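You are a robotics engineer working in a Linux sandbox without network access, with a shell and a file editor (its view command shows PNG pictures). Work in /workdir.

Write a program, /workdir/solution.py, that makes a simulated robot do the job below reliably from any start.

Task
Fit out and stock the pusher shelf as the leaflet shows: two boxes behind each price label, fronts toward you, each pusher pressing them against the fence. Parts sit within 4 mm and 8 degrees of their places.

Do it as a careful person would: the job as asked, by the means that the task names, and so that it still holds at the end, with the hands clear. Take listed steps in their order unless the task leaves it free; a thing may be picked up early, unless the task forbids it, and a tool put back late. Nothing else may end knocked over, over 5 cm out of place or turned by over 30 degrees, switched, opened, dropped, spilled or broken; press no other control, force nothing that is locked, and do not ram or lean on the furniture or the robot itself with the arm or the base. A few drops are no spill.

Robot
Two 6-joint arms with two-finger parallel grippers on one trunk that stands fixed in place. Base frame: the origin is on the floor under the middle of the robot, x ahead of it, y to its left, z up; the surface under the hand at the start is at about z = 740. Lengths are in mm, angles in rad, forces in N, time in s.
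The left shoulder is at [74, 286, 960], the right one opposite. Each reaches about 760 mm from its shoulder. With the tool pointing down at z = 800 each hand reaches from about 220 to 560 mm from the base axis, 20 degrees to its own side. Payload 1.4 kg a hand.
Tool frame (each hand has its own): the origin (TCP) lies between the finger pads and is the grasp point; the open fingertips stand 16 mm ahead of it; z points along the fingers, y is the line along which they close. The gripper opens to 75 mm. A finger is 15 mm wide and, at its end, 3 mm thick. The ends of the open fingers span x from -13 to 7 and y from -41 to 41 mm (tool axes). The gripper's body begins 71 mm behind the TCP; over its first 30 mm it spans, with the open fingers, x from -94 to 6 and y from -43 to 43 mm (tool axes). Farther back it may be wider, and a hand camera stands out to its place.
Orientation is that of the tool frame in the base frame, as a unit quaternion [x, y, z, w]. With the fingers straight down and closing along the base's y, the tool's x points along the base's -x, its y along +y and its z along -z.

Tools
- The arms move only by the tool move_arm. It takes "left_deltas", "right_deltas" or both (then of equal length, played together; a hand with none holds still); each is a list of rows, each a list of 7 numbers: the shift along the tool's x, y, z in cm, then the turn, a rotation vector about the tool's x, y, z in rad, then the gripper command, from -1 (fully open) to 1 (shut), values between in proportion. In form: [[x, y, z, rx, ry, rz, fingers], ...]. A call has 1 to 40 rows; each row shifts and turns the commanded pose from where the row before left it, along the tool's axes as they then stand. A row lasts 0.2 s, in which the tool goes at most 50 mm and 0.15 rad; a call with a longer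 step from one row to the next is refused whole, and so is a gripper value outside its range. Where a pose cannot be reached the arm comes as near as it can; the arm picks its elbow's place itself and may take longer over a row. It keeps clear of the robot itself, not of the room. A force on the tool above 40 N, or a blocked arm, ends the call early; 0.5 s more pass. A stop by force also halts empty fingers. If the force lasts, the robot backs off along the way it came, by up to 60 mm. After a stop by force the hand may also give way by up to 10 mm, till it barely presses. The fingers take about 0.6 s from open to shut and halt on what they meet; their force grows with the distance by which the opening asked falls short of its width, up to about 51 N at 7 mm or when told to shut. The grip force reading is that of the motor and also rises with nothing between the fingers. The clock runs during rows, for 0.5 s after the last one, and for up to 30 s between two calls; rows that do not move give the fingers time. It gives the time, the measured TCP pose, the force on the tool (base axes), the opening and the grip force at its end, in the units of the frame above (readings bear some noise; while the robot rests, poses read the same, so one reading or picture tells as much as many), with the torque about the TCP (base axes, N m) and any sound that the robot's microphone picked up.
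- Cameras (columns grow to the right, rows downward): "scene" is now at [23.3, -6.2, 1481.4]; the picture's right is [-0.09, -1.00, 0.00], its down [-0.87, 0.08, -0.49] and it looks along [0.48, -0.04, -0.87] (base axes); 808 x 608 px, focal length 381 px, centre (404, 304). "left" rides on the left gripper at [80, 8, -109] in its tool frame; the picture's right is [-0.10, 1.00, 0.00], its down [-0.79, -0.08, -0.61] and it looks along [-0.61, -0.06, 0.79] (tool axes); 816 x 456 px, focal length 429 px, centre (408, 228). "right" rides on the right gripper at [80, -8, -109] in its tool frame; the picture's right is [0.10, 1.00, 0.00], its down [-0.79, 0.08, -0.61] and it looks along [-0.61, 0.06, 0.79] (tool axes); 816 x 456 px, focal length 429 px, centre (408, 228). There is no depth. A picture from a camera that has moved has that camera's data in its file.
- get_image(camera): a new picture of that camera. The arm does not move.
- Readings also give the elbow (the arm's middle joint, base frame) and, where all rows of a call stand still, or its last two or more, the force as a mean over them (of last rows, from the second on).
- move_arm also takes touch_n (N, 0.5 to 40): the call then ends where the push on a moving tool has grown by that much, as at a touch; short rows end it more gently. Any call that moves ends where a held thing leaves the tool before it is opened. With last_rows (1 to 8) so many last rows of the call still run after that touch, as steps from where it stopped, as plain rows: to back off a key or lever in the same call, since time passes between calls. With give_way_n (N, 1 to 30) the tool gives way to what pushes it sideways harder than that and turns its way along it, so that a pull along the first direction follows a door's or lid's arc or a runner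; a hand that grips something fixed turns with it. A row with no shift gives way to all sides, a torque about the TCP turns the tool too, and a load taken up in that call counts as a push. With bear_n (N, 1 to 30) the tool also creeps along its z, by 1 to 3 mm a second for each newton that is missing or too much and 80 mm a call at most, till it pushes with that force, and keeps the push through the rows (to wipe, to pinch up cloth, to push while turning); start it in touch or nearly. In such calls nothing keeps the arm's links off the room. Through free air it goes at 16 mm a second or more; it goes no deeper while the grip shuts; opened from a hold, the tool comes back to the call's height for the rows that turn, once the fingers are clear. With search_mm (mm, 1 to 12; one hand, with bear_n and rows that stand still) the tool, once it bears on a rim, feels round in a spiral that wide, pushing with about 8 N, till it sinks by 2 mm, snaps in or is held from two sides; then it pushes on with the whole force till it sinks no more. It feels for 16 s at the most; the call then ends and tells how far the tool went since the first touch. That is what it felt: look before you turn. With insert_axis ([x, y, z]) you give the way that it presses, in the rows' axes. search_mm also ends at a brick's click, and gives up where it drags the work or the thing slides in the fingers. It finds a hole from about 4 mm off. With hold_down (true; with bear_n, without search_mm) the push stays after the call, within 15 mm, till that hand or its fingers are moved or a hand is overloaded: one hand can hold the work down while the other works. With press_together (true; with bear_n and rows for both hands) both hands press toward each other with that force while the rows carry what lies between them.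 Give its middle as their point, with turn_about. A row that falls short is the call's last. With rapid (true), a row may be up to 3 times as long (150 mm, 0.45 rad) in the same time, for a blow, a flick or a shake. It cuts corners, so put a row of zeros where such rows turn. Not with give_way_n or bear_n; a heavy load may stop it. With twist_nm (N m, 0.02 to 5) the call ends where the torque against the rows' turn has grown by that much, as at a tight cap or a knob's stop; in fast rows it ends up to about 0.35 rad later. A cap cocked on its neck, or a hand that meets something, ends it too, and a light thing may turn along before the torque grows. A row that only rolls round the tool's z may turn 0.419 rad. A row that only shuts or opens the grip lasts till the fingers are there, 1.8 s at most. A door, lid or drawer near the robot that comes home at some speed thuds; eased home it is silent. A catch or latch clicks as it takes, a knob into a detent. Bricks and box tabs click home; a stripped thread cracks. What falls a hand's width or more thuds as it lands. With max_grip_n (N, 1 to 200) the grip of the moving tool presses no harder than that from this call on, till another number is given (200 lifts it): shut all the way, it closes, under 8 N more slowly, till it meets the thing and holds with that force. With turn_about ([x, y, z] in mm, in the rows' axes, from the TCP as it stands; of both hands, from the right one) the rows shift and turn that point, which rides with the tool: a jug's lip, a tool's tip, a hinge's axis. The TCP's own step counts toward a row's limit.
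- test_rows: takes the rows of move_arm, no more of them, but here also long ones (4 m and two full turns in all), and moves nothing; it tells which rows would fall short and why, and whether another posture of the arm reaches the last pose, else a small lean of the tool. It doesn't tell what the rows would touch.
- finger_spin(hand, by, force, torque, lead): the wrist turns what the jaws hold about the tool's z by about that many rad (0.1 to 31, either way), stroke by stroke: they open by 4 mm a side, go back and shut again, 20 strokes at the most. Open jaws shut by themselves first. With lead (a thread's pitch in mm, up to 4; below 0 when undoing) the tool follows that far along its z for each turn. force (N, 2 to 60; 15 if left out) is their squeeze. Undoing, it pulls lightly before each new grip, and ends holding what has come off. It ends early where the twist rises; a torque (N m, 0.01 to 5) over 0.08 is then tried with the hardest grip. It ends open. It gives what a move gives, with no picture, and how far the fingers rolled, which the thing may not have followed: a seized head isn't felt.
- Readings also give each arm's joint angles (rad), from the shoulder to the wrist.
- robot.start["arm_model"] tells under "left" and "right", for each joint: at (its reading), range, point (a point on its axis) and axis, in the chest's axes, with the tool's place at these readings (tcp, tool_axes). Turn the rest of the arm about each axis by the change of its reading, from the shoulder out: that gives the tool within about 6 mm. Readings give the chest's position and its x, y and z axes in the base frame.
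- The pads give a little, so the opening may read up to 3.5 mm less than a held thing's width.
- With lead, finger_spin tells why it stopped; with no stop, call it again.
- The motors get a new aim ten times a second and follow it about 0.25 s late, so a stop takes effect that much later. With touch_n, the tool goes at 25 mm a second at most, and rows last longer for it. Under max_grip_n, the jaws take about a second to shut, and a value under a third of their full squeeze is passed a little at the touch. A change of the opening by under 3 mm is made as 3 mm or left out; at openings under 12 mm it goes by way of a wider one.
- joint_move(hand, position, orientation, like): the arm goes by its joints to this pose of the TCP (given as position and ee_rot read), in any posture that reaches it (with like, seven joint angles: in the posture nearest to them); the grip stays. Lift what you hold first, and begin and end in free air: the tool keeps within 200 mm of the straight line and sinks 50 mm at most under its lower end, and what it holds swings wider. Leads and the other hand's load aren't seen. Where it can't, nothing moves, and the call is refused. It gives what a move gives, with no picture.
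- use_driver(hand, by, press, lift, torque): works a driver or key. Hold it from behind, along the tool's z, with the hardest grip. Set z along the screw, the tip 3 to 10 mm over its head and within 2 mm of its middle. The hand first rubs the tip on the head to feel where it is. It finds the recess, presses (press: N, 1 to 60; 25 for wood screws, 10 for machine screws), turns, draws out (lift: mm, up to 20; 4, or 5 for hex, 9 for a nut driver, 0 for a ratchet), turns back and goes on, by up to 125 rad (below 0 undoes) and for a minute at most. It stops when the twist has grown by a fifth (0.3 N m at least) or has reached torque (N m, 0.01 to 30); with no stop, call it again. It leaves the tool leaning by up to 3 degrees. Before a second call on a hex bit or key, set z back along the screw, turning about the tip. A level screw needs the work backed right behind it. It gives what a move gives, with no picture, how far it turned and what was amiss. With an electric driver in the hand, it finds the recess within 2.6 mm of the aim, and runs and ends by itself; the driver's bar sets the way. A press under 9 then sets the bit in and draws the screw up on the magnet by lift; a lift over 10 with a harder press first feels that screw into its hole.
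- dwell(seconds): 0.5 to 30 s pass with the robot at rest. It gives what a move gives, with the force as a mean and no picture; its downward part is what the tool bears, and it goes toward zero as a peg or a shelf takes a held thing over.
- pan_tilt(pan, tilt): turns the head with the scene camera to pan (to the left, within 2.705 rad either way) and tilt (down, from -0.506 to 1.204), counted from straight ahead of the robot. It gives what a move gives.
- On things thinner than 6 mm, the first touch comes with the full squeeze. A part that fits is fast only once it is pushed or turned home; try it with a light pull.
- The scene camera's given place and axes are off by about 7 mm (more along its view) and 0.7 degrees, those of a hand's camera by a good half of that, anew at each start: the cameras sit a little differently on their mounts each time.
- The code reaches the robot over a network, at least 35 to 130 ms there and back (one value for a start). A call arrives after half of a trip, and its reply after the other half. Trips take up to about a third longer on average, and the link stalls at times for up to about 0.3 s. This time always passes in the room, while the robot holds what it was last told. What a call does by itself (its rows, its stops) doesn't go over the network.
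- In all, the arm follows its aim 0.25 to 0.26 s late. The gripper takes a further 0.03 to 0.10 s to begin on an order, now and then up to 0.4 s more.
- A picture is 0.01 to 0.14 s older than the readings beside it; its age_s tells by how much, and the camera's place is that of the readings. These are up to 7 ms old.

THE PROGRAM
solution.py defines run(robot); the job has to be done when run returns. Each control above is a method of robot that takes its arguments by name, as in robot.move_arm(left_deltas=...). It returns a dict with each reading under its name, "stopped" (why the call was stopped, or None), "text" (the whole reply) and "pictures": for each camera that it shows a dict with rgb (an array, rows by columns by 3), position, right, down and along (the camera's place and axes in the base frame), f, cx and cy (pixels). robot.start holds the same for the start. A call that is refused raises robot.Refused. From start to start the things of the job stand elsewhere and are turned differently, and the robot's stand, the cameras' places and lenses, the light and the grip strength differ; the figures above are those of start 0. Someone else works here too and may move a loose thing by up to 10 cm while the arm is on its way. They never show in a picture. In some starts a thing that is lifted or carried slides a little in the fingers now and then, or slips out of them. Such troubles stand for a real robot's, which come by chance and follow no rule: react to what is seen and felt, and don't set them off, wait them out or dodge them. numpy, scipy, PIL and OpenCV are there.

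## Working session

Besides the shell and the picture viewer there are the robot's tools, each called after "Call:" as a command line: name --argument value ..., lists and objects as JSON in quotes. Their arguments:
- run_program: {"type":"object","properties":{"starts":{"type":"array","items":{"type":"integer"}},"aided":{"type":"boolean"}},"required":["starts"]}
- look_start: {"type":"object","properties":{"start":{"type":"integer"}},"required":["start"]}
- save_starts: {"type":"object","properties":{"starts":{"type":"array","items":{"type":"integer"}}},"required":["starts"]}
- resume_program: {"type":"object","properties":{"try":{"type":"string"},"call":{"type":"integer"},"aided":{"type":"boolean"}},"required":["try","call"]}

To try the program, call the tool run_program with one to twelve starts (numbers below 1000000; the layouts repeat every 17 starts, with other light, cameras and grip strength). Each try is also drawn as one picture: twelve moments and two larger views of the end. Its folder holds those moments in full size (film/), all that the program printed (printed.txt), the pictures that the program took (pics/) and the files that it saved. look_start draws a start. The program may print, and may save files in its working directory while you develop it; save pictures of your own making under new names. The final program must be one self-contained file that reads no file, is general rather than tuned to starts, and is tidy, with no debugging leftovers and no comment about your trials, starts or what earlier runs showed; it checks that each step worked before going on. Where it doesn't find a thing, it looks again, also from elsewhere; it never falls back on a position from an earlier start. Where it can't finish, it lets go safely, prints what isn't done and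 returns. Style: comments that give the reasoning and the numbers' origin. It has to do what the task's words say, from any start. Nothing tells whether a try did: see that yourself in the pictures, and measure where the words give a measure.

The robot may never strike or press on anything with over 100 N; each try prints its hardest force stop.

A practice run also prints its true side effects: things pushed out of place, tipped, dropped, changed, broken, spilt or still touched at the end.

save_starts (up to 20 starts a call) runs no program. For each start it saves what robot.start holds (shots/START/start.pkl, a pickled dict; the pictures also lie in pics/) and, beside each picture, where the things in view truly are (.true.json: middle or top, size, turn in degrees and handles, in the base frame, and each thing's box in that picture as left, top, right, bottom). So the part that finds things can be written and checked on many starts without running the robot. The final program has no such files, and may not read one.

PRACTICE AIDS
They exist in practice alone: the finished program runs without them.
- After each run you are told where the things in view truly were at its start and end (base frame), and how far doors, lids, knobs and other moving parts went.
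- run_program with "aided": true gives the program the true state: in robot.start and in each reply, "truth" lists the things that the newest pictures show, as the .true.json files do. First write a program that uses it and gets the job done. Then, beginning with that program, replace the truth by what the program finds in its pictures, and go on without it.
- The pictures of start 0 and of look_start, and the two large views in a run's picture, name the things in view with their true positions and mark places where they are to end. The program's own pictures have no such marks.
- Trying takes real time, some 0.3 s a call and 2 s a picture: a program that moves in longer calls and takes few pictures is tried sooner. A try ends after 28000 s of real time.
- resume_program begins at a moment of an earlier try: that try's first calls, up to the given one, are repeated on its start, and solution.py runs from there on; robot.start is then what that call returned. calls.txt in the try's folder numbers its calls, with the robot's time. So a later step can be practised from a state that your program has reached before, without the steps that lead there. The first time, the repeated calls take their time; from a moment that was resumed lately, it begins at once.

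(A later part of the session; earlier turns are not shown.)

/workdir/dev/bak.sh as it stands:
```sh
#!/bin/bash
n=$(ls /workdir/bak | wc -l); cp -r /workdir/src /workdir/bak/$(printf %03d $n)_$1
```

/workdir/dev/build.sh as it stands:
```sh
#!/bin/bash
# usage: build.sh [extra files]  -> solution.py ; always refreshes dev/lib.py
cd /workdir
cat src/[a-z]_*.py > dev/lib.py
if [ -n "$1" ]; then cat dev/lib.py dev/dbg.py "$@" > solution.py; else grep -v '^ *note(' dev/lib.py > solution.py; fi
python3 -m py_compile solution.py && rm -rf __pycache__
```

Call:
run_program --starts '[153,1,13]' --aided true

```text
start 153: the program ran to its end; ended at 160 s after 93 calls; force stops 0; side effects: none; picture: runs/060_start153/film.png
truly, at the start (base frame, mm): shelf divider middle [461.0, -290.0, 773.0], turned -95.0 degrees; shelf divider middle [360.0, -353.0, 773.0], turned -80.0 degrees; shelf divider middle [430.0, -412.0, 773.0], turned -87.0 degrees; shelf divider middle [427.0, -508.0, 773.0], turned -80.0 degrees; front fence middle [381.0, -72.0, 763.0], turned -89.0 degrees; rose soap box middle [302.0, 168.0, 781.0], turned -88.0 degrees; rose soap box middle [491.0, 240.0, 781.0], turned -101.0 degrees; tea soap box middle [377.0, 250.0, 781.0], turned -82.0 degrees; tea soap box middle [641.0, 254.0, 781.0], turned 92.0 degrees; plaster box middle [431.0, 363.0, 785.0], turned -84.0 degrees; plaster box middle [555.0, 397.0, 785.0], turned -116.0 degrees; price strip middle [314.0, -143.0, 755.0], turned -95.0 degrees; right pusher middle [456.0, -176.0, 788.0], slid to -0.0 (shut 0.0, open 135.0); middle pusher middle [456.0, -76.0, 788.0], slid to -0.0 (shut 0.0, open 135.0); left pusher middle [456.0, 50.0, 788.0], slid to -0.0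 (shut 0.0, open 135.0)
truly, at the end (base frame, mm): shelf divider middle [461.0, -290.0, 773.0], turned -95.0 degrees; shelf divider middle [360.0, -353.0, 773.0], turned -80.0 degrees; shelf divider middle [430.0, -412.0, 773.0], turned -87.0 degrees; shelf divider middle [427.0, -508.0, 773.0], turned -80.0 degrees; front fence middle [381.0, -72.0, 763.0], turned -89.0 degrees; rose soap box middle [302.0, 168.0, 781.0], turned -88.0 degrees; rose soap box middle [491.0, 240.0, 781.0], turned -101.0 degrees; tea soap box middle [377.0, 250.0, 781.0], turned -82.0 degrees; tea soap box middle [641.0, 254.0, 781.0], turned 92.0 degrees; plaster box middle [431.0, 363.0, 785.0], turned -84.0 degrees; plaster box middle [555.0, 397.0, 785.0], turned -116.0 degrees; price strip middle [314.0, -143.0, 755.0], turned -95.0 degrees; right pusher middle [456.0, -176.0, 788.0], slid to -0.0 (shut 0.0, open 135.0); middle pusher middle [456.0, -76.0, 788.0], slid to -0.0 (shut 0.0, open 135.0)
truly, parts that move: right pusher slides from 0 (shut) to 135 (open) mm: -0 at the start, -0 to -0 on the way, -0 at the end; middle pusher slides from 0 (shut) to 135 (open) mm: -0 at the start, -0 to -0 on the way, -0 at the end; left pusher slides from 0 (shut) to 135 (open) mm: -0 at the start, -0 to -0 on the way, -0 at the end
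fallen 0.49 [394.3 -73.7 740.    0.    0.  -89.8]
fallen 0.64 [394.7 -73.8 740.    0.    0.  -89.5]
[('fence', [395.0, -73.0, 740.0, 0.0, -0.0, -90.0])]
[([381.0, -72.0, 763.0], -89.0)]
real 105 cpu 50 calls 93

start 1: the program ran to its end; ended at 177 s after 105 calls; force stops 0; side effects: none; picture: runs/060_start1/film.png
truly, at the start (base frame, mm): shelf divider middle [525.0, -135.0, 773.0], turned -105.0 degrees; shelf divider middle [586.0, -219.0, 773.0], turned -88.0 degrees; shelf divider middle [408.0, -242.0, 773.0], turned -68.0 degrees; shelf divider middle [585.0, -344.0, 773.0], turned -90.0 degrees; front fence middle [392.0, 151.0, 763.0], turned -87.0 degrees; rose soap box middle [369.0, 401.0, 781.0], turned -62.0 degrees; rose soap box middle [562.0, 401.0, 781.0], turned -89.0 degrees; tea soap box middle [470.0, 364.0, 781.0], turned -80.0 degrees; tea soap box middle [662.0, 416.0, 781.0], turned -60.0 degrees; plaster box middle [446.0, 546.0, 785.0], turned -114.0 degrees; plaster box middle [567.0, 565.0, 785.0], turned -87.0 degrees; price strip middle [334.0, 14.0, 755.0], turned 87.0 degrees; right pusher middle [506.0, -26.0, 788.0], slid to -0.0 (shut 0.0, open 135.0); left pusher middle [506.0, 200.0, 788.0], slid to -0.0 (shut 0.0, open 135.0); middle pusher middle [506.0, 74.0, 788.0], slid to -0.0 (shut 0.0, open 135.0)
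truly, at the end (base frame, mm): shelf divider middle [525.0, -135.0, 773.0], turned -105.0 degrees; shelf divider middle [586.0, -219.0, 773.0], turned -88.0 degrees; shelf divider middle [408.0, -242.0, 773.0], turned -68.0 degrees; shelf divider middle [585.0, -344.0, 773.0], turned -90.0 degrees; front fence middle [392.0, 151.0, 763.0], turned -87.0 degrees; rose soap box middle [369.0, 401.0, 781.0], turned -62.0 degrees; rose soap box middle [562.0, 401.0, 781.0], turned -89.0 degrees; tea soap box middle [470.0, 364.0, 781.0], turned -80.0 degrees; tea soap box middle [662.0, 416.0, 781.0], turned -60.0 degrees; plaster box middle [446.0, 546.0, 785.0], turned -114.0 degrees; plaster box middle [567.0, 565.0, 785.0], turned -87.0 degrees; price strip middle [334.0, 14.0, 755.0], turned 87.0 degrees; right pusher middle [506.0, -26.0, 788.0], slid to -0.0 (shut 0.0, open 135.0)
truly, parts that move: right pusher slides from 0 (shut) to 135 (open) mm: -0 at the start, -0 to -0 on the way, -0 at the end; left pusher slides from 0 (shut) to 135 (open) mm: -0 at the start, -0 to -0 on the way, -0 at the end; middle pusher slides from 0 (shut) to 135 (open) mm: -0 at the start, -0 to -0 on the way, -0 at the end
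fallen 0.35 [362.9 159.9 740.   -0.   -0.  -87.3]
fallen 0.45 [362.9 159.9 740.   -0.   -0.  -87.3]
[('fence', [378.0, 163.0, 740.0, 0.0, -0.0, -87.0])]
[([392.0, 151.0, 763.0], -87.0)]
real 108 cpu 51 calls 105

start 13: the program ran to its end; ended at 158 s after 91 calls; force stops 0; side effects: none; picture: runs/060_start13/film.png
truly, at the start (base frame, mm): shelf divider middle [423.0, -276.0, 773.0], turned -84.0 degrees; shelf divider middle [413.0, -325.0, 773.0], turned -92.0 degrees; shelf divider middle [421.0, -410.0, 773.0], turned -105.0 degrees; shelf divider middle [252.0, -491.0, 773.0], turned -92.0 degrees; front fence middle [265.0, -46.0, 763.0], turned -88.0 degrees; rose soap box middle [252.0, 217.0, 781.0], turned -92.0 degrees; rose soap box middle [384.0, 210.0, 781.0], turned -91.0 degrees; tea soap box middle [323.0, 230.0, 781.0], turned -92.0 degrees; tea soap box middle [498.0, 257.0, 781.0], turned 2.0 degrees; plaster box middle [210.0, 339.0, 785.0], turned -85.0 degrees; plaster box middle [282.0, 387.0, 785.0], turned -115.0 degrees; price strip middle [222.0, -129.0, 755.0], turned -88.0 degrees; right pusher middle [356.0, -176.0, 788.0], slid to -0.0 (shut 0.0, open 135.0); left pusher middle [356.0, 50.0, 788.0], slid to -0.0 (shut 0.0, open 135.0); middle pusher middle [356.0, -76.0, 788.0], slid to -0.0 (shut 0.0, open 135.0); leaflet middle [688.0, -49.0, 873.0], turned -93.0 degrees
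truly, at the end (base frame, mm): shelf divider middle [423.0, -276.0, 773.0], turned -84.0 degrees; shelf divider middle [413.0, -325.0, 773.0], turned -92.0 degrees; shelf divider middle [421.0, -410.0, 773.0], turned -105.0 degrees; shelf divider middle [252.0, -491.0, 773.0], turned -92.0 degrees; front fence middle [265.0, -46.0, 763.0], turned -88.0 degrees; rose soap box middle [252.0, 217.0, 781.0], turned -92.0 degrees; rose soap box middle [384.0, 210.0, 781.0], turned -91.0 degrees; tea soap box middle [323.0, 230.0, 781.0], turned -92.0 degrees; tea soap box middle [498.0, 257.0, 781.0], turned 2.0 degrees; plaster box middle [210.0, 339.0, 785.0], turned -85.0 degrees; plaster box middle [282.0, 387.0, 785.0], turned -115.0 degrees; price strip middle [222.0, -129.0, 755.0], turned -88.0 degrees; right pusher middle [356.0, -176.0, 788.0], slid to -0.0 (shut 0.0, open 135.0); middle pusher middle [356.0, -76.0, 788.0], slid to -0.0 (shut 0.0, open 135.0)
truly, parts that move: right pusher slides from 0 (shut) to 135 (open) mm: -0 at the start, -0 to -0 on the way, -0 at the end; left pusher slides from 0 (shut) to 135 (open) mm: -0 at the start, -0 to -0 on the way, -0 at the end; middle pusher slides from 0 (shut) to 135 (open) mm: -0 at the start, -0 to -0 on the way, -0 at the end
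fallen 0.3 [257.1 -53.  740.    0.    0.  -88.3]
fallen 0.3 [256.9 -46.6 740.    0.   -0.  -88.3]
[('fence', [258.0, -53.0, 740.0, 0.0, -0.0, -88.0])]
[([265.0, -46.0, 763.0], -88.0)]
real 96 cpu 43 calls 91
```

```bash
cd /workdir && dev/build.sh && python3 dev/lint.py; awk 'length>120{print FILENAME": "FNR}' solution.py; grep -n "note(" solution.py; wc -l solution.py; dev/bak.sh r061; cp solution.py bak/solution_r061.py; for n in $(seq 216 232); do echo -n "$n:$((n%17)) "; done
```

```text
never read set()
2311 lines
2310 solution.py
216:12 217:13 218:14 219:15 220:16 221:0 222:1 223:2 224:3 225:4 226:5 227:6 228:7 229:8 230:9 231:10 232:11 
```

Call:
run_program --starts '[217,218,220,221,222,223,226,227,228,229,231,232]'

```text
start 217: the program ran to its end; ended at 1161 s after 782 calls; force stops 0; side effects: none; picture: runs/061_start217/film.png
truly, at the start (base frame, mm): shelf divider middle [423.0, -276.0, 773.0], turned -84.0 degrees; shelf divider middle [413.0, -325.0, 773.0], turned -92.0 degrees; shelf divider middle [421.0, -410.0, 773.0], turned -105.0 degrees; shelf divider middle [252.0, -491.0, 773.0], turned -92.0 degrees; front fence middle [265.0, -46.0, 763.0], turned -88.0 degrees; rose soap box middle [252.0, 217.0, 781.0], turned -92.0 degrees; rose soap box middle [384.0, 210.0, 781.0], turned -91.0 degrees; tea soap box middle [323.0, 230.0, 781.0], turned -92.0 degrees; tea soap box middle [498.0, 257.0, 781.0], turned 2.0 degrees; plaster box middle [210.0, 339.0, 785.0], turned -85.0 degrees; plaster box middle [282.0, 387.0, 785.0], turned -115.0 degrees; price strip middle [222.0, -129.0, 755.0], turned -88.0 degrees; left pusher middle [356.0, 50.0, 788.0], slid to -0.0 (shut 0.0, open 135.0); right pusher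 middle [356.0, -176.0, 788.0], slid to -0.0 (shut 0.0, open 135.0); middle pusher middle [356.0, -76.0, 788.0], slid to -0.0 (shut 0.0, open 135.0); leaflet middle [688.0, -49.0, 873.0], turned -93.0 degrees
truly, at the end (base frame, mm): shelf divider middle [429.0, -213.0, 783.0], turned -90.0 degrees; shelf divider middle [430.0, -13.0, 783.0], turned -90.0 degrees; shelf divider middle [430.0, 113.0, 783.0], turned -90.0 degrees; shelf divider middle [430.0, -139.0, 783.0], turned -90.0 degrees; front fence middle [336.0, -51.0, 773.0], turned -90.0 degrees; rose soap box middle [359.0, 50.0, 803.0], turned -90.0 degrees; rose soap box middle [402.0, 49.0, 803.0], turned -90.0 degrees; tea soap box middle [402.0, -73.0, 803.0], turned -90.0 degrees; tea soap box middle [359.0, -73.0, 803.0], turned -90.0 degrees; plaster box middle [398.0, -175.0, 807.0], turned -90.0 degrees; plaster box middle [358.0, -174.0, 807.0], turned -90.0 degrees; price strip middle [315.0, -50.0, 765.0], turned -90.0 degrees
truly, parts that move: left pusher slides from 0 (shut) to 135 (open) mm: -0 at the start, -0 to 135 on the way, 76.5 at the end; right pusher slides from 0 (shut) to 135 (open) mm: -0 at the start, -0 to 135 on the way, 72.4 at the end; middle pusher slides from 0 (shut) to 135 (open) mm: -0 at the start, -0 to 135 on the way, 76.5 at the end
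The shelf is fitted out and stocked.

start 218: the program ran to its end; ended at 1362 s after 908 calls; force stops 0; side effects: none; picture: runs/061_start218/film.png
truly, at the start (base frame, mm): shelf divider middle [436.0, -138.0, 773.0], turned -87.0 degrees; shelf divider middle [428.0, -197.0, 773.0], turned -76.0 degrees; shelf divider middle [395.0, -262.0, 773.0], turned -94.0 degrees; shelf divider middle [448.0, -340.0, 773.0], turned -114.0 degrees; front fence middle [367.0, 89.0, 763.0], turned -94.0 degrees; rose soap box middle [356.0, 361.0, 781.0], turned -95.0 degrees; rose soap box middle [497.0, 391.0, 781.0], turned -86.0 degrees; tea soap box middle [420.0, 367.0, 781.0], turned -90.0 degrees; tea soap box middle [663.0, 441.0, 781.0], turned 104.0 degrees; plaster box middle [420.0, 527.0, 785.0], turned 150.0 degrees; plaster box middle [519.0, 520.0, 785.0], turned -117.0 degrees; price strip middle [286.0, 44.0, 755.0], turned 91.0 degrees; right pusher middle [456.0, -26.0, 788.0], slid to -0.0 (shut 0.0, open 135.0); middle pusher middle [456.0, 74.0, 788.0], slid to -0.0 (shut 0.0, open 135.0); left pusher middle [456.0, 200.0, 788.0], slid to -0.0 (shut 0.0, open 135.0)
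truly, at the end (base frame, mm): shelf divider middle [530.0, 263.0, 783.0], turned -90.0 degrees; shelf divider middle [530.0, -63.0, 783.0], turned -90.0 degrees; shelf divider middle [530.0, 137.0, 783.0], turned 90.0 degrees; shelf divider middle [530.0, 11.0, 783.0], turned -90.0 degrees; front fence middle [436.0, 100.0, 773.0], turned -90.0 degrees; rose soap box middle [502.0, 200.0, 803.0], turned -90.0 degrees; rose soap box middle [460.0, 201.0, 803.0], turned -90.0 degrees; tea soap box middle [459.0, 73.0, 803.0], turned -90.0 degrees; tea soap box middle [501.0, 72.0, 803.0], turned -90.0 degrees; plaster box middle [458.0, -28.0, 807.0], turned -90.0 degrees; plaster box middle [498.0, -23.0, 807.0], turned -90.0 degrees; price strip middle [415.0, 99.0, 765.0], turned -90.0 degrees
truly, parts that move: right pusher slides from 0 (shut) to 135 (open) mm: -0 at the start, -0 to 134.9 on the way, 72.4 at the end; middle pusher slides from 0 (shut) to 135 (open) mm: -0 at the start, -0 to 134.9 on the way, 76.5 at the end; left pusher slides from 0 (shut) to 135 (open) mm: -0 at the start, -0 to 134.9 on the way, 76.5 at the end
back tea box: the tea is not where it was
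The shelf is fitted out and stocked.

start 220: the program ran to its end; ended at 1358 s after 909 calls; force stops 0; side effects: none; picture: runs/061_start220/film.png
truly, at the start (base frame, mm): shelf divider middle [576.0, -256.0, 773.0], turned -91.0 degrees; shelf divider middle [556.0, -300.0, 773.0], turned -90.0 degrees; shelf divider middle [523.0, -355.0, 773.0], turned -105.0 degrees; shelf divider middle [577.0, -470.0, 773.0], turned -98.0 degrees; front fence middle [422.0, 17.0, 763.0], turned -90.0 degrees; rose soap box middle [372.0, 252.0, 781.0], turned -86.0 degrees; rose soap box middle [540.0, 315.0, 781.0], turned -89.0 degrees; tea soap box middle [459.0, 282.0, 781.0], turned 66.0 degrees; tea soap box middle [715.0, 287.0, 781.0], turned 87.0 degrees; plaster box middle [460.0, 452.0, 785.0], turned -124.0 degrees; plaster box middle [619.0, 385.0, 785.0], turned -122.0 degrees; price strip middle [362.0, -164.0, 755.0], turned -80.0 degrees; right pusher middle [506.0, -126.0, 788.0], slid to -0.0 (shut 0.0, open 135.0); middle pusher middle [506.0, -26.0, 788.0], slid to -0.0 (shut 0.0, open 135.0); left pusher middle [506.0, 100.0, 788.0], slid to -0.0 (shut 0.0, open 135.0)
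truly, at the end (base frame, mm): shelf divider middle [580.0, -163.0, 783.0], turned -90.0 degrees; shelf divider middle [580.0, -90.0, 783.0], turned -90.0 degrees; shelf divider middle [580.0, 163.0, 783.0], turned 90.0 degrees; shelf divider middle [580.0, 37.0, 783.0], turned -90.0 degrees; front fence middle [486.0, 0.0, 773.0], turned -90.0 degrees; rose soap box middle [509.0, 101.0, 803.0], turned -90.0 degrees; rose soap box middle [551.0, 102.0, 803.0], turned -90.0 degrees; tea soap box middle [509.0, -24.0, 803.0], turned -90.0 degrees; tea soap box middle [551.0, -26.0, 803.0], turned -90.0 degrees; plaster box middle [508.0, -126.0, 807.0], turned -90.0 degrees; plaster box middle [548.0, -125.0, 807.0], turned -90.0 degrees; price strip middle [465.0, 0.0, 765.0], turned -90.0 degrees
truly, parts that move: right pusher slides from 0 (shut) to 135 (open) mm: -0 at the start, -0 to 134.9 on the way, 72.4 at the end; middle pusher slides from 0 (shut) to 135 (open) mm: -0 at the start, -0 to 135 on the way, 76.5 at the end; left pusher slides from 0 (shut) to 135 (open) mm: -0 at the start, -0 to 134.8 on the way, 76.5 at the end
The shelf is fitted out and stocked.

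start 221: the program ran to its end; ended at 1232 s after 852 calls; force stops 0; side effects: none; picture: runs/061_start221/film.png
truly, at the start (base frame, mm): shelf divider middle [461.0, -290.0, 773.0], turned -95.0 degrees; shelf divider middle [360.0, -353.0, 773.0], turned -80.0 degrees; shelf divider middle [430.0, -412.0, 773.0], turned -87.0 degrees; shelf divider middle [427.0, -508.0, 773.0], turned -80.0 degrees; front fence middle [381.0, -72.0, 763.0], turned -89.0 degrees; rose soap box middle [302.0, 168.0, 781.0], turned -88.0 degrees; rose soap box middle [491.0, 240.0, 781.0], turned -101.0 degrees; tea soap box middle [377.0, 250.0, 781.0], turned -82.0 degrees; tea soap box middle [641.0, 254.0, 781.0], turned 92.0 degrees; plaster box middle [431.0, 363.0, 785.0], turned -84.0 degrees; plaster box middle [555.0, 397.0, 785.0], turned -116.0 degrees; price strip middle [314.0, -143.0, 755.0], turned -95.0 degrees; right pusher middle [456.0, -176.0, 788.0], slid to -0.0 (shut 0.0, open 135.0); middle pusher middle [456.0, -76.0, 788.0], slid to -0.0 (shut 0.0, open 135.0); left pusher middle [456.0, 50.0, 788.0], slid to -0.0 (shut 0.0, open 135.0)
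truly, at the end (base frame, mm): shelf divider middle [530.0, -13.0, 783.0], turned -90.0 degrees; shelf divider middle [529.0, -213.0, 783.0], turned -90.0 degrees; shelf divider middle [530.0, -139.0, 783.0], turned -90.0 degrees; shelf divider middle [530.0, 113.0, 783.0], turned -90.0 degrees; front fence middle [436.0, -50.0, 773.0], turned -90.0 degrees; rose soap box middle [460.0, 50.0, 803.0], turned -90.0 degrees; rose soap box middle [502.0, 48.0, 803.0], turned -90.0 degrees; tea soap box middle [459.0, -75.0, 803.0], turned -90.0 degrees; tea soap box middle [502.0, -76.0, 803.0], turned -90.0 degrees; plaster box middle [458.0, -175.0, 807.0], turned -90.0 degrees; plaster box middle [498.0, -174.0, 807.0], turned -90.0 degrees; price strip middle [415.0, -50.0, 765.0], turned -90.0 degrees
truly, parts that move: right pusher slides from 0 (shut) to 135 (open) mm: -0 at the start, -0 to 134.9 on the way, 72.4 at the end; middle pusher slides from 0 (shut) to 135 (open) mm: -0 at the start, -0 to 135 on the way, 76.5 at the end; left pusher slides from 0 (shut) to 135 (open) mm: -0 at the start, -0 to 135 on the way, 76.5 at the end
The shelf is fitted out and stocked.

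start 222: the program ran to its end; ended at 1341 s after 901 calls; force stops 0; side effects: none; picture: runs/061_start222/film.png
truly, at the start (base frame, mm): shelf divider middle [525.0, -135.0, 773.0], turned -105.0 degrees; shelf divider middle [586.0, -219.0, 773.0], turned -88.0 degrees; shelf divider middle [408.0, -242.0, 773.0], turned -68.0 degrees; shelf divider middle [585.0, -344.0, 773.0], turned -90.0 degrees; front fence middle [392.0, 151.0, 763.0], turned -87.0 degrees; rose soap box middle [369.0, 401.0, 781.0], turned -62.0 degrees; rose soap box middle [562.0, 401.0, 781.0], turned -89.0 degrees; tea soap box middle [470.0, 364.0, 781.0], turned -80.0 degrees; tea soap box middle [662.0, 416.0, 781.0], turned -60.0 degrees; plaster box middle [446.0, 546.0, 785.0], turned -114.0 degrees; plaster box middle [567.0, 565.0, 785.0], turned -87.0 degrees; price strip middle [334.0, 14.0, 755.0], turned 87.0 degrees
truly, at the end (base frame, mm): shelf divider middle [580.0, 263.0, 783.0], turned -90.0 degrees; shelf divider middle [580.0, -63.0, 783.0], turned -90.0 degrees; shelf divider middle [580.0, 137.0, 783.0], turned 90.0 degrees; shelf divider middle [580.0, 11.0, 783.0], turned -90.0 degrees; front fence middle [486.0, 100.0, 773.0], turned 90.0 degrees; rose soap box middle [509.0, 201.0, 803.0], turned -90.0 degrees; rose soap box middle [552.0, 202.0, 803.0], turned -90.0 degrees; tea soap box middle [509.0, 74.0, 803.0], turned -90.0 degrees; tea soap box middle [552.0, 74.0, 803.0], turned -90.0 degrees; plaster box middle [508.0, -24.0, 807.0], turned -90.0 degrees; plaster box middle [548.0, -25.0, 807.0], turned -90.0 degrees; price strip middle [465.0, 100.0, 765.0], turned -90.0 degrees
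truly, parts that move: left pusher slides from 0 (shut) to 135 (open) mm: -0 at the start, -0 to 135 on the way, 76.5 at the end; middle pusher slides from 0 (shut) to 135 (open) mm: -0 at the start, -0 to 134.9 on the way, 76.5 at the end; right pusher slides from 0 (shut) to 135 (open) mm: -0 at the start, -0 to 134.8 on the way, 72.4 at the end
back tea box: the fingers met something
The shelf is fitted out and stocked.

start 223: the program ran to its end; ended at 2171 s after 1509 calls; force stops 4, the hardest at 40 N; side effects: none; picture: runs/061_start223/film.png
truly, at the start (base frame, mm): shelf divider middle [433.0, -164.0, 773.0], turned -87.0 degrees; shelf divider middle [300.0, -256.0, 773.0], turned -102.0 degrees; shelf divider middle [502.0, -287.0, 773.0], turned -92.0 degrees; shelf divider middle [508.0, -402.0, 773.0], turned -114.0 degrees; front fence middle [296.0, 124.0, 763.0], turned -87.0 degrees; rose soap box middle [269.0, 379.0, 781.0], turned -89.0 degrees; rose soap box middle [441.0, 330.0, 781.0], turned -83.0 degrees; tea soap box middle [359.0, 316.0, 781.0], turned -88.0 degrees; tea soap box middle [553.0, 352.0, 781.0], turned -92.0 degrees; plaster box middle [362.0, 482.0, 785.0], turned -91.0 degrees; plaster box middle [485.0, 474.0, 785.0], turned -94.0 degrees; price strip middle [235.0, -26.0, 755.0], turned -89.0 degrees; right pusher middle [406.0, -76.0, 788.0], slid to -0.0 (shut 0.0, open 135.0); left pusher middle [406.0, 150.0, 788.0], slid to -0.0 (shut 0.0, open 135.0); middle pusher middle [406.0, 24.0, 788.0], slid to -0.0 (shut 0.0, open 135.0)
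truly, at the end (base frame, mm): shelf divider middle [480.0, 213.0, 783.0], turned -90.0 degrees; shelf divider middle [480.0, -113.0, 783.0], turned -90.0 degrees; shelf divider middle [480.0, -39.0, 783.0], turned -90.0 degrees; shelf divider middle [481.0, 87.0, 783.0], turned -90.0 degrees; front fence middle [387.0, 50.0, 773.0], turned -90.0 degrees; rose soap box middle [289.0, 386.0, 781.0], turned -94.0 degrees; rose soap box middle [472.0, 149.0, 783.0], turned -93.0 degrees; tea soap box middle [412.0, 23.0, 803.0], turned -90.0 degrees; tea soap box middle [471.0, 23.0, 803.0], turned -90.0 degrees; plaster box middle [413.0, -76.0, 807.0], turned -90.0 degrees; plaster box middle [468.0, -78.0, 807.0], turned -91.0 degrees; price strip middle [365.0, 50.0, 765.0], turned -90.0 degrees
truly, parts that move: right pusher slides from 0 (shut) to 135 (open) mm: -0 at the start, -0 to 135 on the way, 134.5 at the end; left pusher slides from 0 (shut) to 135 (open) mm: -0 at the start, -0 to 134.9 on the way, 134.6 at the end; middle pusher slides from 0 (shut) to 135 (open) mm: -0 at the start, -0 to 135 on the way, 134.5 at the end
back tea box: the tea has swung round in the fingers
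back rose box: the rose box did not go all the way down
back rose box: the rose box did not go all the way down
back rose box: the rose has swung round in the fingers
back rose box: the rose has swung round in the fingers
back rose box: stopped in row 4 (left hand): the arm was blocked; the commanded pose is now the measured one
back rose box: the rose box did not go all the way down
back rose box: the rose box did not go all the way down
back rose box: the rose box did not go all the way down
back rose box: the rose has swung round in the fingers
back rose box: stopped in row 1 (left hand): the arm was blocked; the commanded pose is now the measured one
back rose box: the rose box did not go all the way down
back rose box: stopped in row 7 (left hand): the arm was blocked; the commanded pose is now the measured one
Not done: back rose box, release the rose pusher, release the tea pusher, release the plaster pusher

start 226: the program ran to its end; ended at 1368 s after 928 calls; force stops 0; side effects: none; picture: runs/061_start226/film.png
truly, at the start (base frame, mm): shelf divider middle [566.0, -184.0, 773.0], turned -104.0 degrees; shelf divider middle [432.0, -254.0, 773.0], turned -97.0 degrees; shelf divider middle [526.0, -300.0, 773.0], turned -90.0 degrees; shelf divider middle [605.0, -410.0, 773.0], turned -96.0 degrees; front fence middle [384.0, -28.0, 763.0], turned -90.0 degrees; rose soap box middle [367.0, 363.0, 781.0], turned -85.0 degrees; rose soap box middle [559.0, 319.0, 781.0], turned 91.0 degrees; tea soap box middle [448.0, 318.0, 781.0], turned -93.0 degrees; tea soap box middle [670.0, 322.0, 781.0], turned -82.0 degrees; plaster box middle [437.0, 506.0, 785.0], turned -78.0 degrees; plaster box middle [631.0, 444.0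, 785.0], turned -91.0 degrees; price strip middle [323.0, 117.0, 755.0], turned 84.0 degrees; right pusher middle [506.0, -76.0, 788.0], slid to -0.0 (shut 0.0, open 135.0); middle pusher middle [506.0, 24.0, 788.0], slid to -0.0 (shut 0.0, open 135.0); left pusher middle [506.0, 150.0, 788.0], slid to -0.0 (shut 0.0, open 135.0)
truly, at the end (base frame, mm): shelf divider middle [580.0, -113.0, 783.0], turned -90.0 degrees; shelf divider middle [580.0, 213.0, 783.0], turned 90.0 degrees; shelf divider middle [580.0, -39.0, 783.0], turned -90.0 degrees; shelf divider middle [580.0, 87.0, 783.0], turned -90.0 degrees; front fence middle [486.0, 50.0, 773.0], turned -90.0 degrees; rose soap box middle [509.0, 150.0, 803.0], turned -90.0 degrees; rose soap box middle [552.0, 148.0, 803.0], turned -90.0 degrees; tea soap box middle [509.0, 25.0, 803.0], turned -90.0 degrees; tea soap box middle [552.0, 22.0, 803.0], turned -90.0 degrees; plaster box middle [508.0, -79.0, 807.0], turned -90.0 degrees; plaster box middle [548.0, -76.0, 807.0], turned -90.0 degrees; price strip middle [465.0, 49.0, 765.0], turned -90.0 degrees
truly, parts that move: right pusher slides from 0 (shut) to 135 (open) mm: -0 at the start, -0 to 135 on the way, 72.4 at the end; middle pusher slides from 0 (shut) to 135 (open) mm: -0 at the start, -0 to 135 on the way, 76.5 at the end; left pusher slides from 0 (shut) to 135 (open) mm: -0 at the start, -0 to 134.9 on the way, 76.5 at the end
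back plaster box: the fingers met something
The shelf is fitted out and stocked.

start 227: the program ran to its end; ended at 1297 s after 841 calls; force stops 0; side effects: none; picture: runs/061_start227/film.png
truly, at the start (base frame, mm): shelf divider middle [426.0, -339.0, 773.0], turned -88.0 degrees; shelf divider middle [415.0, -406.0, 773.0], turned -91.0 degrees; shelf divider middle [501.0, -449.0, 773.0], turned -89.0 degrees; shelf divider middle [408.0, -548.0, 773.0], turned -101.0 degrees; front fence middle [371.0, -85.0, 763.0], turned -95.0 degrees; rose soap box middle [356.0, 204.0, 781.0], turned -90.0 degrees; rose soap box middle [491.0, 166.0, 781.0], turned -94.0 degrees; tea soap box middle [428.0, 206.0, 781.0], turned -90.0 degrees; tea soap box middle [596.0, 205.0, 781.0], turned 68.0 degrees; plaster box middle [435.0, 356.0, 785.0], turned -76.0 degrees; plaster box middle [621.0, 337.0, 785.0], turned -100.0 degrees; price strip middle [327.0, -62.0, 755.0], turned -90.0 degrees; right pusher middle [456.0, -226.0, 788.0], slid to -0.0 (shut 0.0, open 135.0); middle pusher middle [456.0, -126.0, 788.0], slid to -0.0 (shut 0.0, open 135.0); left pusher middle [456.0, 0.0, 788.0], slid to -0.0 (shut 0.0, open 135.0)
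truly, at the end (base frame, mm): shelf divider middle [530.0, -263.0, 783.0], turned -90.0 degrees; shelf divider middle [530.0, -189.0, 783.0], turned -90.0 degrees; shelf divider middle [530.0, 63.0, 783.0], turned -90.0 degrees; shelf divider middle [530.0, -63.0, 783.0], turned -90.0 degrees; front fence middle [436.0, -101.0, 773.0], turned -90.0 degrees; rose soap box middle [502.0, 3.0, 803.0], turned -90.0 degrees; rose soap box middle [459.0, -2.0, 803.0], turned -90.0 degrees; tea soap box middle [459.0, -123.0, 803.0], turned -90.0 degrees; tea soap box middle [501.0, -126.0, 803.0], turned -90.0 degrees; plaster box middle [458.0, -225.0, 807.0], turned -90.0 degrees; plaster box middle [498.0, -226.0, 807.0], turned -90.0 degrees; price strip middle [415.0, -100.0, 765.0], turned -90.0 degrees
truly, parts that move: right pusher slides from 0 (shut) to 135 (open) mm: -0 at the start, -0 to 134.9 on the way, 72.4 at the end; middle pusher slides from 0 (shut) to 135 (open) mm: -0 at the start, -0 to 135 on the way, 76.5 at the end; left pusher slides from 0 (shut) to 135 (open) mm: -0 at the start, -0 to 135 on the way, 76.5 at the end
The shelf is fitted out and stocked.

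start 228: the program ran to its end; ended at 1367 s after 903 calls; force stops 0; side effects: none; picture: runs/061_start228/film.png
truly, at the start (base frame, mm): shelf divider middle [576.0, -231.0, 773.0], turned -79.0 degrees; shelf divider middle [571.0, -309.0, 773.0], turned -94.0 degrees; shelf divider middle [472.0, -359.0, 773.0], turned -92.0 degrees; shelf divider middle [530.0, -443.0, 773.0], turned -66.0 degrees; front fence middle [426.0, -33.0, 763.0], turned -92.0 degrees; rose soap box middle [359.0, 276.0, 781.0], turned -76.0 degrees; rose soap box middle [536.0, 297.0, 781.0], turned -83.0 degrees; tea soap box middle [445.0, 286.0, 781.0], turned -80.0 degrees; tea soap box middle [709.0, 312.0, 781.0], turned -117.0 degrees; plaster box middle [399.0, 421.0, 785.0], turned -89.0 degrees; plaster box middle [579.0, 429.0, 785.0], turned -95.0 degrees; price strip middle [337.0, -26.0, 755.0], turned 87.0 degrees; right pusher middle [506.0, -126.0, 788.0], slid to -0.0 (shut 0.0, open 135.0); middle pusher middle [506.0, -26.0, 788.0], slid to -0.0 (shut 0.0, open 135.0); left pusher middle [506.0, 100.0, 788.0], slid to -0.0 (shut 0.0, open 135.0)
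truly, at the end (base frame, mm): shelf divider middle [580.0, -163.0, 783.0], turned -90.0 degrees; shelf divider middle [580.0, -90.0, 783.0], turned -90.0 degrees; shelf divider middle [580.0, 163.0, 783.0], turned 90.0 degrees; shelf divider middle [580.0, 37.0, 783.0], turned -90.0 degrees; front fence middle [486.0, 0.0, 773.0], turned -90.0 degrees; rose soap box middle [509.0, 99.0, 803.0], turned -90.0 degrees; rose soap box middle [552.0, 103.0, 803.0], turned -90.0 degrees; tea soap box middle [509.0, -25.0, 803.0], turned -90.0 degrees; tea soap box middle [551.0, -29.0, 803.0], turned -90.0 degrees; plaster box middle [508.0, -128.0, 807.0], turned -90.0 degrees; plaster box middle [548.0, -125.0, 807.0], turned -90.0 degrees; price strip middle [465.0, 0.0, 765.0], turned -90.0 degrees
truly, parts that move: right pusher slides from 0 (shut) to 135 (open) mm: -0 at the start, -0 to 135 on the way, 72.4 at the end; middle pusher slides from 0 (shut) to 135 (open) mm: -0 at the start, -0 to 134.9 on the way, 76.5 at the end; left pusher slides from 0 (shut) to 135 (open) mm: -0 at the start, -0 to 134.9 on the way, 76.5 at the end
back tea box: the tea has slipped out of the fingers
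The shelf is fitted out and stocked.

start 229: the program ran to its end; ended at 1194 s after 803 calls; force stops 0; side effects: none; picture: runs/061_start229/film.png
truly, at the start (base frame, mm): shelf divider middle [410.0, -288.0, 773.0], turned -76.0 degrees; shelf divider middle [415.0, -355.0, 773.0], turned -83.0 degrees; shelf divider middle [385.0, -421.0, 773.0], turned -95.0 degrees; shelf divider middle [524.0, -506.0, 773.0], turned -95.0 degrees; front fence middle [311.0, -70.0, 763.0], turned -95.0 degrees; rose soap box middle [269.0, 175.0, 781.0], turned 18.0 degrees; rose soap box middle [439.0, 220.0, 781.0], turned -82.0 degrees; tea soap box middle [370.0, 235.0, 781.0], turned -88.0 degrees; tea soap box middle [552.0, 225.0, 781.0], turned 29.0 degrees; plaster box middle [297.0, 292.0, 785.0], turned -67.0 degrees; plaster box middle [531.0, 331.0, 785.0], turned 66.0 degrees; price strip middle [263.0, -75.0, 755.0], turned -92.0 degrees; right pusher middle [406.0, -176.0, 788.0], slid to -0.0 (shut 0.0, open 135.0); middle pusher middle [406.0, -76.0, 788.0], slid to -0.0 (shut 0.0, open 135.0); left pusher middle [406.0, 50.0, 788.0], slid to -0.0 (shut 0.0, open 135.0)
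truly, at the end (base frame, mm): shelf divider middle [480.0, -213.0, 783.0], turned -90.0 degrees; shelf divider middle [480.0, -13.0, 783.0], turned -90.0 degrees; shelf divider middle [480.0, -139.0, 783.0], turned -90.0 degrees; shelf divider middle [480.0, 113.0, 783.0], turned -90.0 degrees; front fence middle [386.0, -51.0, 773.0], turned -90.0 degrees; rose soap box middle [409.0, 51.0, 803.0], turned -90.0 degrees; rose soap box middle [451.0, 47.0, 803.0], turned -90.0 degrees; tea soap box middle [451.0, -74.0, 803.0], turned -90.0 degrees; tea soap box middle [409.0, -79.0, 803.0], turned -90.0 degrees; plaster box middle [448.0, -175.0, 807.0], turned -90.0 degrees; plaster box middle [408.0, -177.0, 807.0], turned -90.0 degrees; price strip middle [365.0, -50.0, 765.0], turned -90.0 degrees
truly, parts that move: right pusher slides from 0 (shut) to 135 (open) mm: -0 at the start, -0 to 134.9 on the way, 72.4 at the end; middle pusher slides from 0 (shut) to 135 (open) mm: -0 at the start, -0 to 135 on the way, 76.5 at the end; left pusher slides from 0 (shut) to 135 (open) mm: -0 at the start, -0 to 135 on the way, 76.5 at the end
The shelf is fitted out and stocked.

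start 231: the program ran to its end; ended at 1316 s after 879 calls; force stops 0; side effects: none; picture: runs/061_start231/film.png
truly, at the start (base frame, mm): shelf divider middle [469.0, -314.0, 773.0], turned -94.0 degrees; shelf divider middle [527.0, -397.0, 773.0], turned -72.0 degrees; shelf divider middle [494.0, -476.0, 773.0], turned -88.0 degrees; shelf divider middle [559.0, -563.0, 773.0], turned -70.0 degrees; front fence middle [406.0, -99.0, 763.0], turned -82.0 degrees; rose soap box middle [378.0, 149.0, 781.0], turned -106.0 degrees; rose soap box middle [552.0, 197.0, 781.0], turned -80.0 degrees; tea soap box middle [469.0, 182.0, 781.0], turned -94.0 degrees; tea soap box middle [651.0, 233.0, 781.0], turned 94.0 degrees; plaster box middle [469.0, 351.0, 785.0], turned 169.0 degrees; plaster box middle [562.0, 340.0, 785.0], turned -98.0 degrees; price strip middle [325.0, -217.0, 755.0], turned 88.0 degrees; right pusher middle [506.0, -226.0, 788.0], slid to -0.0 (shut 0.0, open 135.0); middle pusher middle [506.0, -126.0, 788.0], slid to -0.0 (shut 0.0, open 135.0); left pusher middle [506.0, 0.0, 788.0], slid to -0.0 (shut 0.0, open 135.0)
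truly, at the end (base frame, mm): shelf divider middle [579.0, -190.0, 783.0], turned -90.0 degrees; shelf divider middle [580.0, 63.0, 783.0], turned -90.0 degrees; shelf divider middle [580.0, -64.0, 783.0], turned -90.0 degrees; shelf divider middle [580.0, -263.0, 783.0], turned -90.0 degrees; front fence middle [486.0, -100.0, 773.0], turned -90.0 degrees; rose soap box middle [509.0, 0.0, 803.0], turned -90.0 degrees; rose soap box middle [551.0, -3.0, 803.0], turned -90.0 degrees; tea soap box middle [509.0, -126.0, 803.0], turned -90.0 degrees; tea soap box middle [551.0, -129.0, 803.0], turned -90.0 degrees; plaster box middle [508.0, -229.0, 807.0], turned -90.0 degrees; plaster box middle [548.0, -225.0, 807.0], turned -90.0 degrees; price strip middle [465.0, -100.0, 765.0], turned -90.0 degrees
truly, parts that move: right pusher slides from 0 (shut) to 135 (open) mm: -0 at the start, -0 to 135 on the way, 72.4 at the end; middle pusher slides from 0 (shut) to 135 (open) mm: -0 at the start, -0 to 135 on the way, 76.5 at the end; left pusher slides from 0 (shut) to 135 (open) mm: -0 at the start, -0 to 135 on the way, 76.5 at the end
The shelf is fitted out and stocked.

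start 232: the program ran to its end; ended at 1320 s after 906 calls; force stops 0; side effects: none; picture: runs/061_start232/film.png
truly, at the start (base frame, mm): shelf divider middle [460.0, -208.0, 773.0], turned -92.0 degrees; shelf divider middle [495.0, -247.0, 773.0], turned -93.0 degrees; shelf divider middle [451.0, -305.0, 773.0], turned -102.0 degrees; shelf divider middle [505.0, -381.0, 773.0], turned -99.0 degrees; front fence middle [407.0, 22.0, 763.0], turned -85.0 degrees; rose soap box middle [364.0, 312.0, 781.0], turned -105.0 degrees; rose soap box middle [548.0, 319.0, 781.0], turned -96.0 degrees; tea soap box middle [455.0, 322.0, 781.0], turned -75.0 degrees; tea soap box middle [668.0, 318.0, 781.0], turned -13.0 degrees; plaster box middle [365.0, 475.0, 785.0], turned -60.0 degrees; plaster box middle [534.0, 455.0, 785.0], turned -63.0 degrees; price strip middle [332.0, 39.0, 755.0], turned -91.0 degrees; right pusher middle [506.0, -76.0, 788.0], slid to -0.0 (shut 0.0, open 135.0); middle pusher middle [506.0, 24.0, 788.0], slid to -0.0 (shut 0.0, open 135.0); left pusher middle [506.0, 150.0, 788.0], slid to -0.0 (shut 0.0, open 135.0)
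truly, at the end (base frame, mm): shelf divider middle [579.0, -114.0, 783.0], turned -90.0 degrees; shelf divider middle [580.0, 87.0, 783.0], turned 90.0 degrees; shelf divider middle [580.0, 213.0, 783.0], turned 90.0 degrees; shelf divider middle [580.0, -39.0, 783.0], turned -90.0 degrees; front fence middle [486.0, 50.0, 773.0], turned -90.0 degrees; rose soap box middle [552.0, 153.0, 803.0], turned -90.0 degrees; rose soap box middle [510.0, 151.0, 803.0], turned -90.0 degrees; tea soap box middle [510.0, 23.0, 803.0], turned -90.0 degrees; tea soap box middle [552.0, 26.0, 803.0], turned -90.0 degrees; plaster box middle [508.0, -77.0, 807.0], turned -90.0 degrees; plaster box middle [548.0, -76.0, 807.0], turned -90.0 degrees; price strip middle [465.0, 49.0, 765.0], turned -90.0 degrees
truly, parts that move: right pusher slides from 0 (shut) to 135 (open) mm: -0 at the start, -0 to 135 on the way, 72.4 at the end; middle pusher slides from 0 (shut) to 135 (open) mm: -0 at the start, -0 to 134.8 on the way, 76.5 at the end; left pusher slides from 0 (shut) to 135 (open) mm: -0 at the start, -0 to 134.9 on the way, 76.5 at the end
The shelf is fitted out and stocked.
```

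```bash
cd /workdir && cmp solution.py bak/solution_r061.py && echo same; ls runs/061_start223 | head; ls runs/061_start223/pics | wc -l; ls runs/061_start223/pics | grep scene | tr '\n' ' '; grep -n "get_image" runs/061_start223/calls.txt | wc -l; sed -n 1,3p runs/061_start223/calls.txt | cut -c1-200
```

```text
same
calls.txt
film
film.png
pics
printed.txt
solution.py
508
000_scene.json 000_scene.png 007_scene.json 007_scene.png 064_scene.json 064_scene.png 1004_scene.json 1004_scene.png 1070_scene.json 1070_scene.png 1132_scene.json 1132_scene.png 1195_scene.json 1195_scene.png 1260_scene.json 1260_scene.png 1321_scene.json 1321_scene.png 1381_scene.json 1381_scene.png 1443_scene.json 1443_scene.png 1501_scene.json 1501_scene.png 165_scene.json 165_scene.png 214_scene.json 214_scene.png 258_scene.json 258_scene.png 305_scene.json 305_scene.png 351_scene.json 351_scene.png 388_scene.json 388_scene.png 413_scene.json 413_scene.png 438_scene.json 438_scene.png 459_scene.json 459_scene.png 507_scene.json 507_scene.png 538_scene.json 538_scene.png 589_scene.json 589_scene.png 636_scene.json 636_scene.png 685_scene.json 685_scene.png 740_scene.json 740_scene.png 771_scene.json 771_scene.png 818_scene.json 818_scene.png 880_scene.json 880_scene.png 944_scene.json 944_scene.png 251
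1 2.6 s move_arm
2 3.4 s move_arm
3 6.2 s move_arm
```

View /workdir/runs/061_start223/film.png

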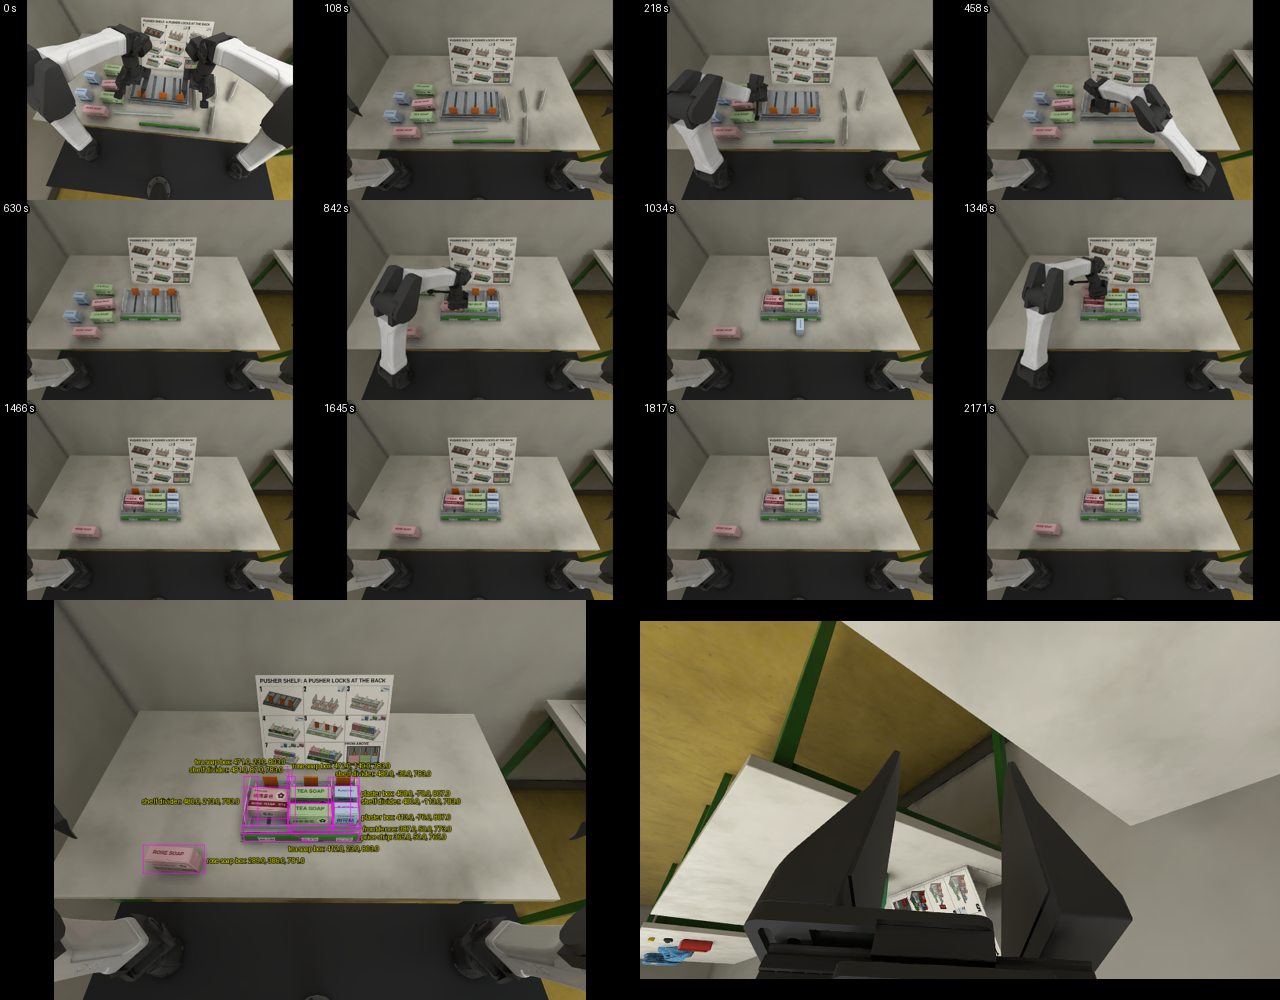

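```bash
cd /workdir && cat dev/mont.py; cat dev/pics.sh; ls runs/061_start223/pics/*.png | sed 's/.*\///' | sort -n | awk -F_ '$1>=500 && $1<=780' | tr '\n' ' '; sed -n 300,365p src/g_job.py
```

```text
import pickle,sys,numpy as np
from PIL import Image,ImageDraw
def mont(ims,out='/tmp/a.png',cols=3,scale=1.0,labels=None):
    ims=[Image.fromarray(i) if isinstance(i,np.ndarray) else i for i in ims]
    ims=[i.resize((int(i.width*scale),int(i.height*scale)),Image.LANCZOS) for i in ims]
    w=max(i.width for i in ims);h=max(i.height for i in ims)
    W=Image.new('RGB',(w*min(cols,len(ims)),h*((len(ims)+cols-1)//cols)))
    for k,i in enumerate(ims):
        W.paste(i,((k%cols)*w,(k//cols)*h))
        if labels: ImageDraw.Draw(W).text(((k%cols)*w+3,(k//cols)*h+3),str(labels[k]),fill=(255,255,0))
    W.save(out)
#!/bin/bash
# pics.sh [run dir or ''] glob [cols] [scale]
d=${1:-$(ls -d /workdir/runs/* | tail -1)}
cd $d; python3 -c "
import sys,glob;sys.path.insert(0,'/workdir/dev')
from mont import mont
from PIL import Image
f=sorted(sum((glob.glob(g) for g in '$2'.split()),[]));mont([Image.open(x).convert('RGB') for x in f],cols=${3:-2},scale=${4:-1},labels=f)"
500_left.png 504_left.png 507_scene.png 511_left.png 514_left.png 522_left.png 528_left.png 538_scene.png 543_right.png 546_right.png 556_right.png 564_right.png 570_right.png 575_right.png 582_right.png 586_right.png 589_scene.png 593_left.png 596_left.png 606_left.png 612_left.png 617_left.png 622_left.png 629_left.png 633_left.png 636_scene.png 641_left.png 644_left.png 652_left.png 658_left.png 662_left.png 672_left.png 685_scene.png 689_left.png 694_left.png 697_left.png 707_left.png 714_left.png 719_left.png 724_left.png 732_left.png 736_left.png 740_scene.png 744_left.png 747_left.png 754_left.png 760_left.png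 771_scene.png 776_right.png 779_right.png             if entry.entered()[0]:
                break
            odds[np.abs(asides - entry.ends()[0, 1]) < 1.1] *= 0.2
            strays.append(entry.ends()[0, 1] - aside)
            arm.relax()
        check(entry.entered()[0], f"the {kind} did not find its way in")
        # The end stays pressed down meanwhile, or it climbs the wall that it is pushed against.
        # If it stops short of where the seat should end, it may only have stuck.
        along, aside, _ = entry.ends()[0]
        for _ in range(2):
            aim = max(along, 0) + 10
            self.glide(arm, at(aim, aside, min(rim - 12, 2)), step=4)
            note("slid", entry.ends().ravel())
            along = entry.ends()[0, 0]
            if 0.25 < along < aim - 5:
                break
        check(along < aim - 5, f"the {kind} did not meet the end of its seat")
        along += 2
        self.glide(arm, at(along, aside, -2, True), step=2)
        note("down", entry.ends().ravel())
        # If the other end has caught on the rim, work it in: along, to and fro sideways, and down.
        for _ in range(2):
            if entry.ends()[:, 2].max() > 3.5:
                self.glide(arm, *(at(along, aside, -3, True, yaw) for yaw in (1.5, -1.5, 0)), step=2)
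                note("pushed", entry.ends().ravel())
        # With one end in a slot it can't fall over, and a look tells more about the other end than
        # the readings do. The strip would fall off its rib, so it has to be in with both.
        _, asides, ups = entry.ends().T
        trailing = ups[1] < rim if entry.inward > 0 else entry.entered()[1] and abs(asides.mean()) < 4.5
        check(entry.entered()[0] and trailing, f"the {kind} did not go down")

    def watch(self, arm):
        """Look at the held thing, and tell whether the picture fits the shelf. To make up for a wide
        swing, the hand would have to lean onto its neighbours."""
        view = self.sight(arm)
        check(not arm.swung, f"the {arm.held.kind} has swung round in the fingers")
        return view.match > MATCHED

    def lower_box(self, arm, stop):
        """Lower a box between two dividers, which leave it 5 mm: one end first, then over to that
        side, level, and back to the middle. A box that catches turns in the fingers or bends the
        wrist back, neither of which the readings show, so the camera watches."""
        entry, kind, off = Entry(arm, stop.T), arm.held.kind, 0
        at, rim = entry.at, entry.rim
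        for _ in range(4):
            # Any higher, the trailing end could get over the top of the next lane's box.
            self.glide(arm, at(off - 8, 0, rim + 6), step=12)
            self.creep(arm, at(off - 8, 0, rim - 12))
            fitted = self.watch(arm)
            note("peck", off - 8, 0, entry.ends().ravel())
            if entry.entered()[0]:
                self.creep(arm, at(off + 3, 0, rim - 11), 2)
                self.creep(arm, at(off + 3, 0, rim - 15, True), 2)
                bent = fitted > self.watch(arm)
                note("levelled", entry.ends().ravel(), bent)
                if entry.entered().all() and not bent:
                    break
            off += 5 if entry.entered()[0] else -5
            arm.relax()
            self.glide(arm, shift(z=12) @ arm.T)
        else:
            raise Trouble(f"the {kind} box did not find its way in")
        self.creep(arm, at(off, 0, 10, True), 2)
        # Low down the arm reaches farther.
        T, relief = stop.ends @ inv(arm.grip), Relief(self.world.solids(without=arm.held))
        free = (arm.room(shift(z=10) @ T) > 0.05) & (relief.gap(T, hand_points(round(arm.opening))) > 0)
```

```bash
cd /workdir && dev/pics.sh /workdir/runs/061_start223 'pics/606_left.png pics/612_left.png pics/617_left.png pics/622_left.png pics/629_left.png pics/633_left.png pics/636_scene.png pics/685_scene.png' 2 0.9; cp /tmp/a.png pics/a.png; sed -n 604,637p runs/061_start223/calls.txt | tr '\n' ';'
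```

```text
604 874.2 s move_arm;605 875.2 s move_arm;606 875.3 s get_image;607 876.9 s move_arm;608 883.5 s move_arm;609 884.2 s move_arm;610 885.6 s move_arm;611 886.9 s move_arm;612 887.0 s get_image;613 890.0 s move_arm;614 890.8 s move_arm;615 891.6 s move_arm;616 891.7 s get_image;617 893.6 s move_arm;618 894.5 s move_arm;619 897.3 s move_arm;620 898.1 s move_arm;621 898.8 s move_arm;622 902.4 s move_arm;623 903.2 s move_arm;624 904.0 s move_arm;625 904.0 s get_image;626 907.3 s move_arm;627 908.1 s move_arm;628 908.9 s move_arm;629 910.6 s move_arm;630 911.6 s move_arm;631 912.6 s move_arm;632 914.2 s move_arm;633 915.5 s move_arm;634 916.3 s move_arm;635 917.0 s move_arm;636 921.6 s move_arm;637 922.4 s move_arm;
```

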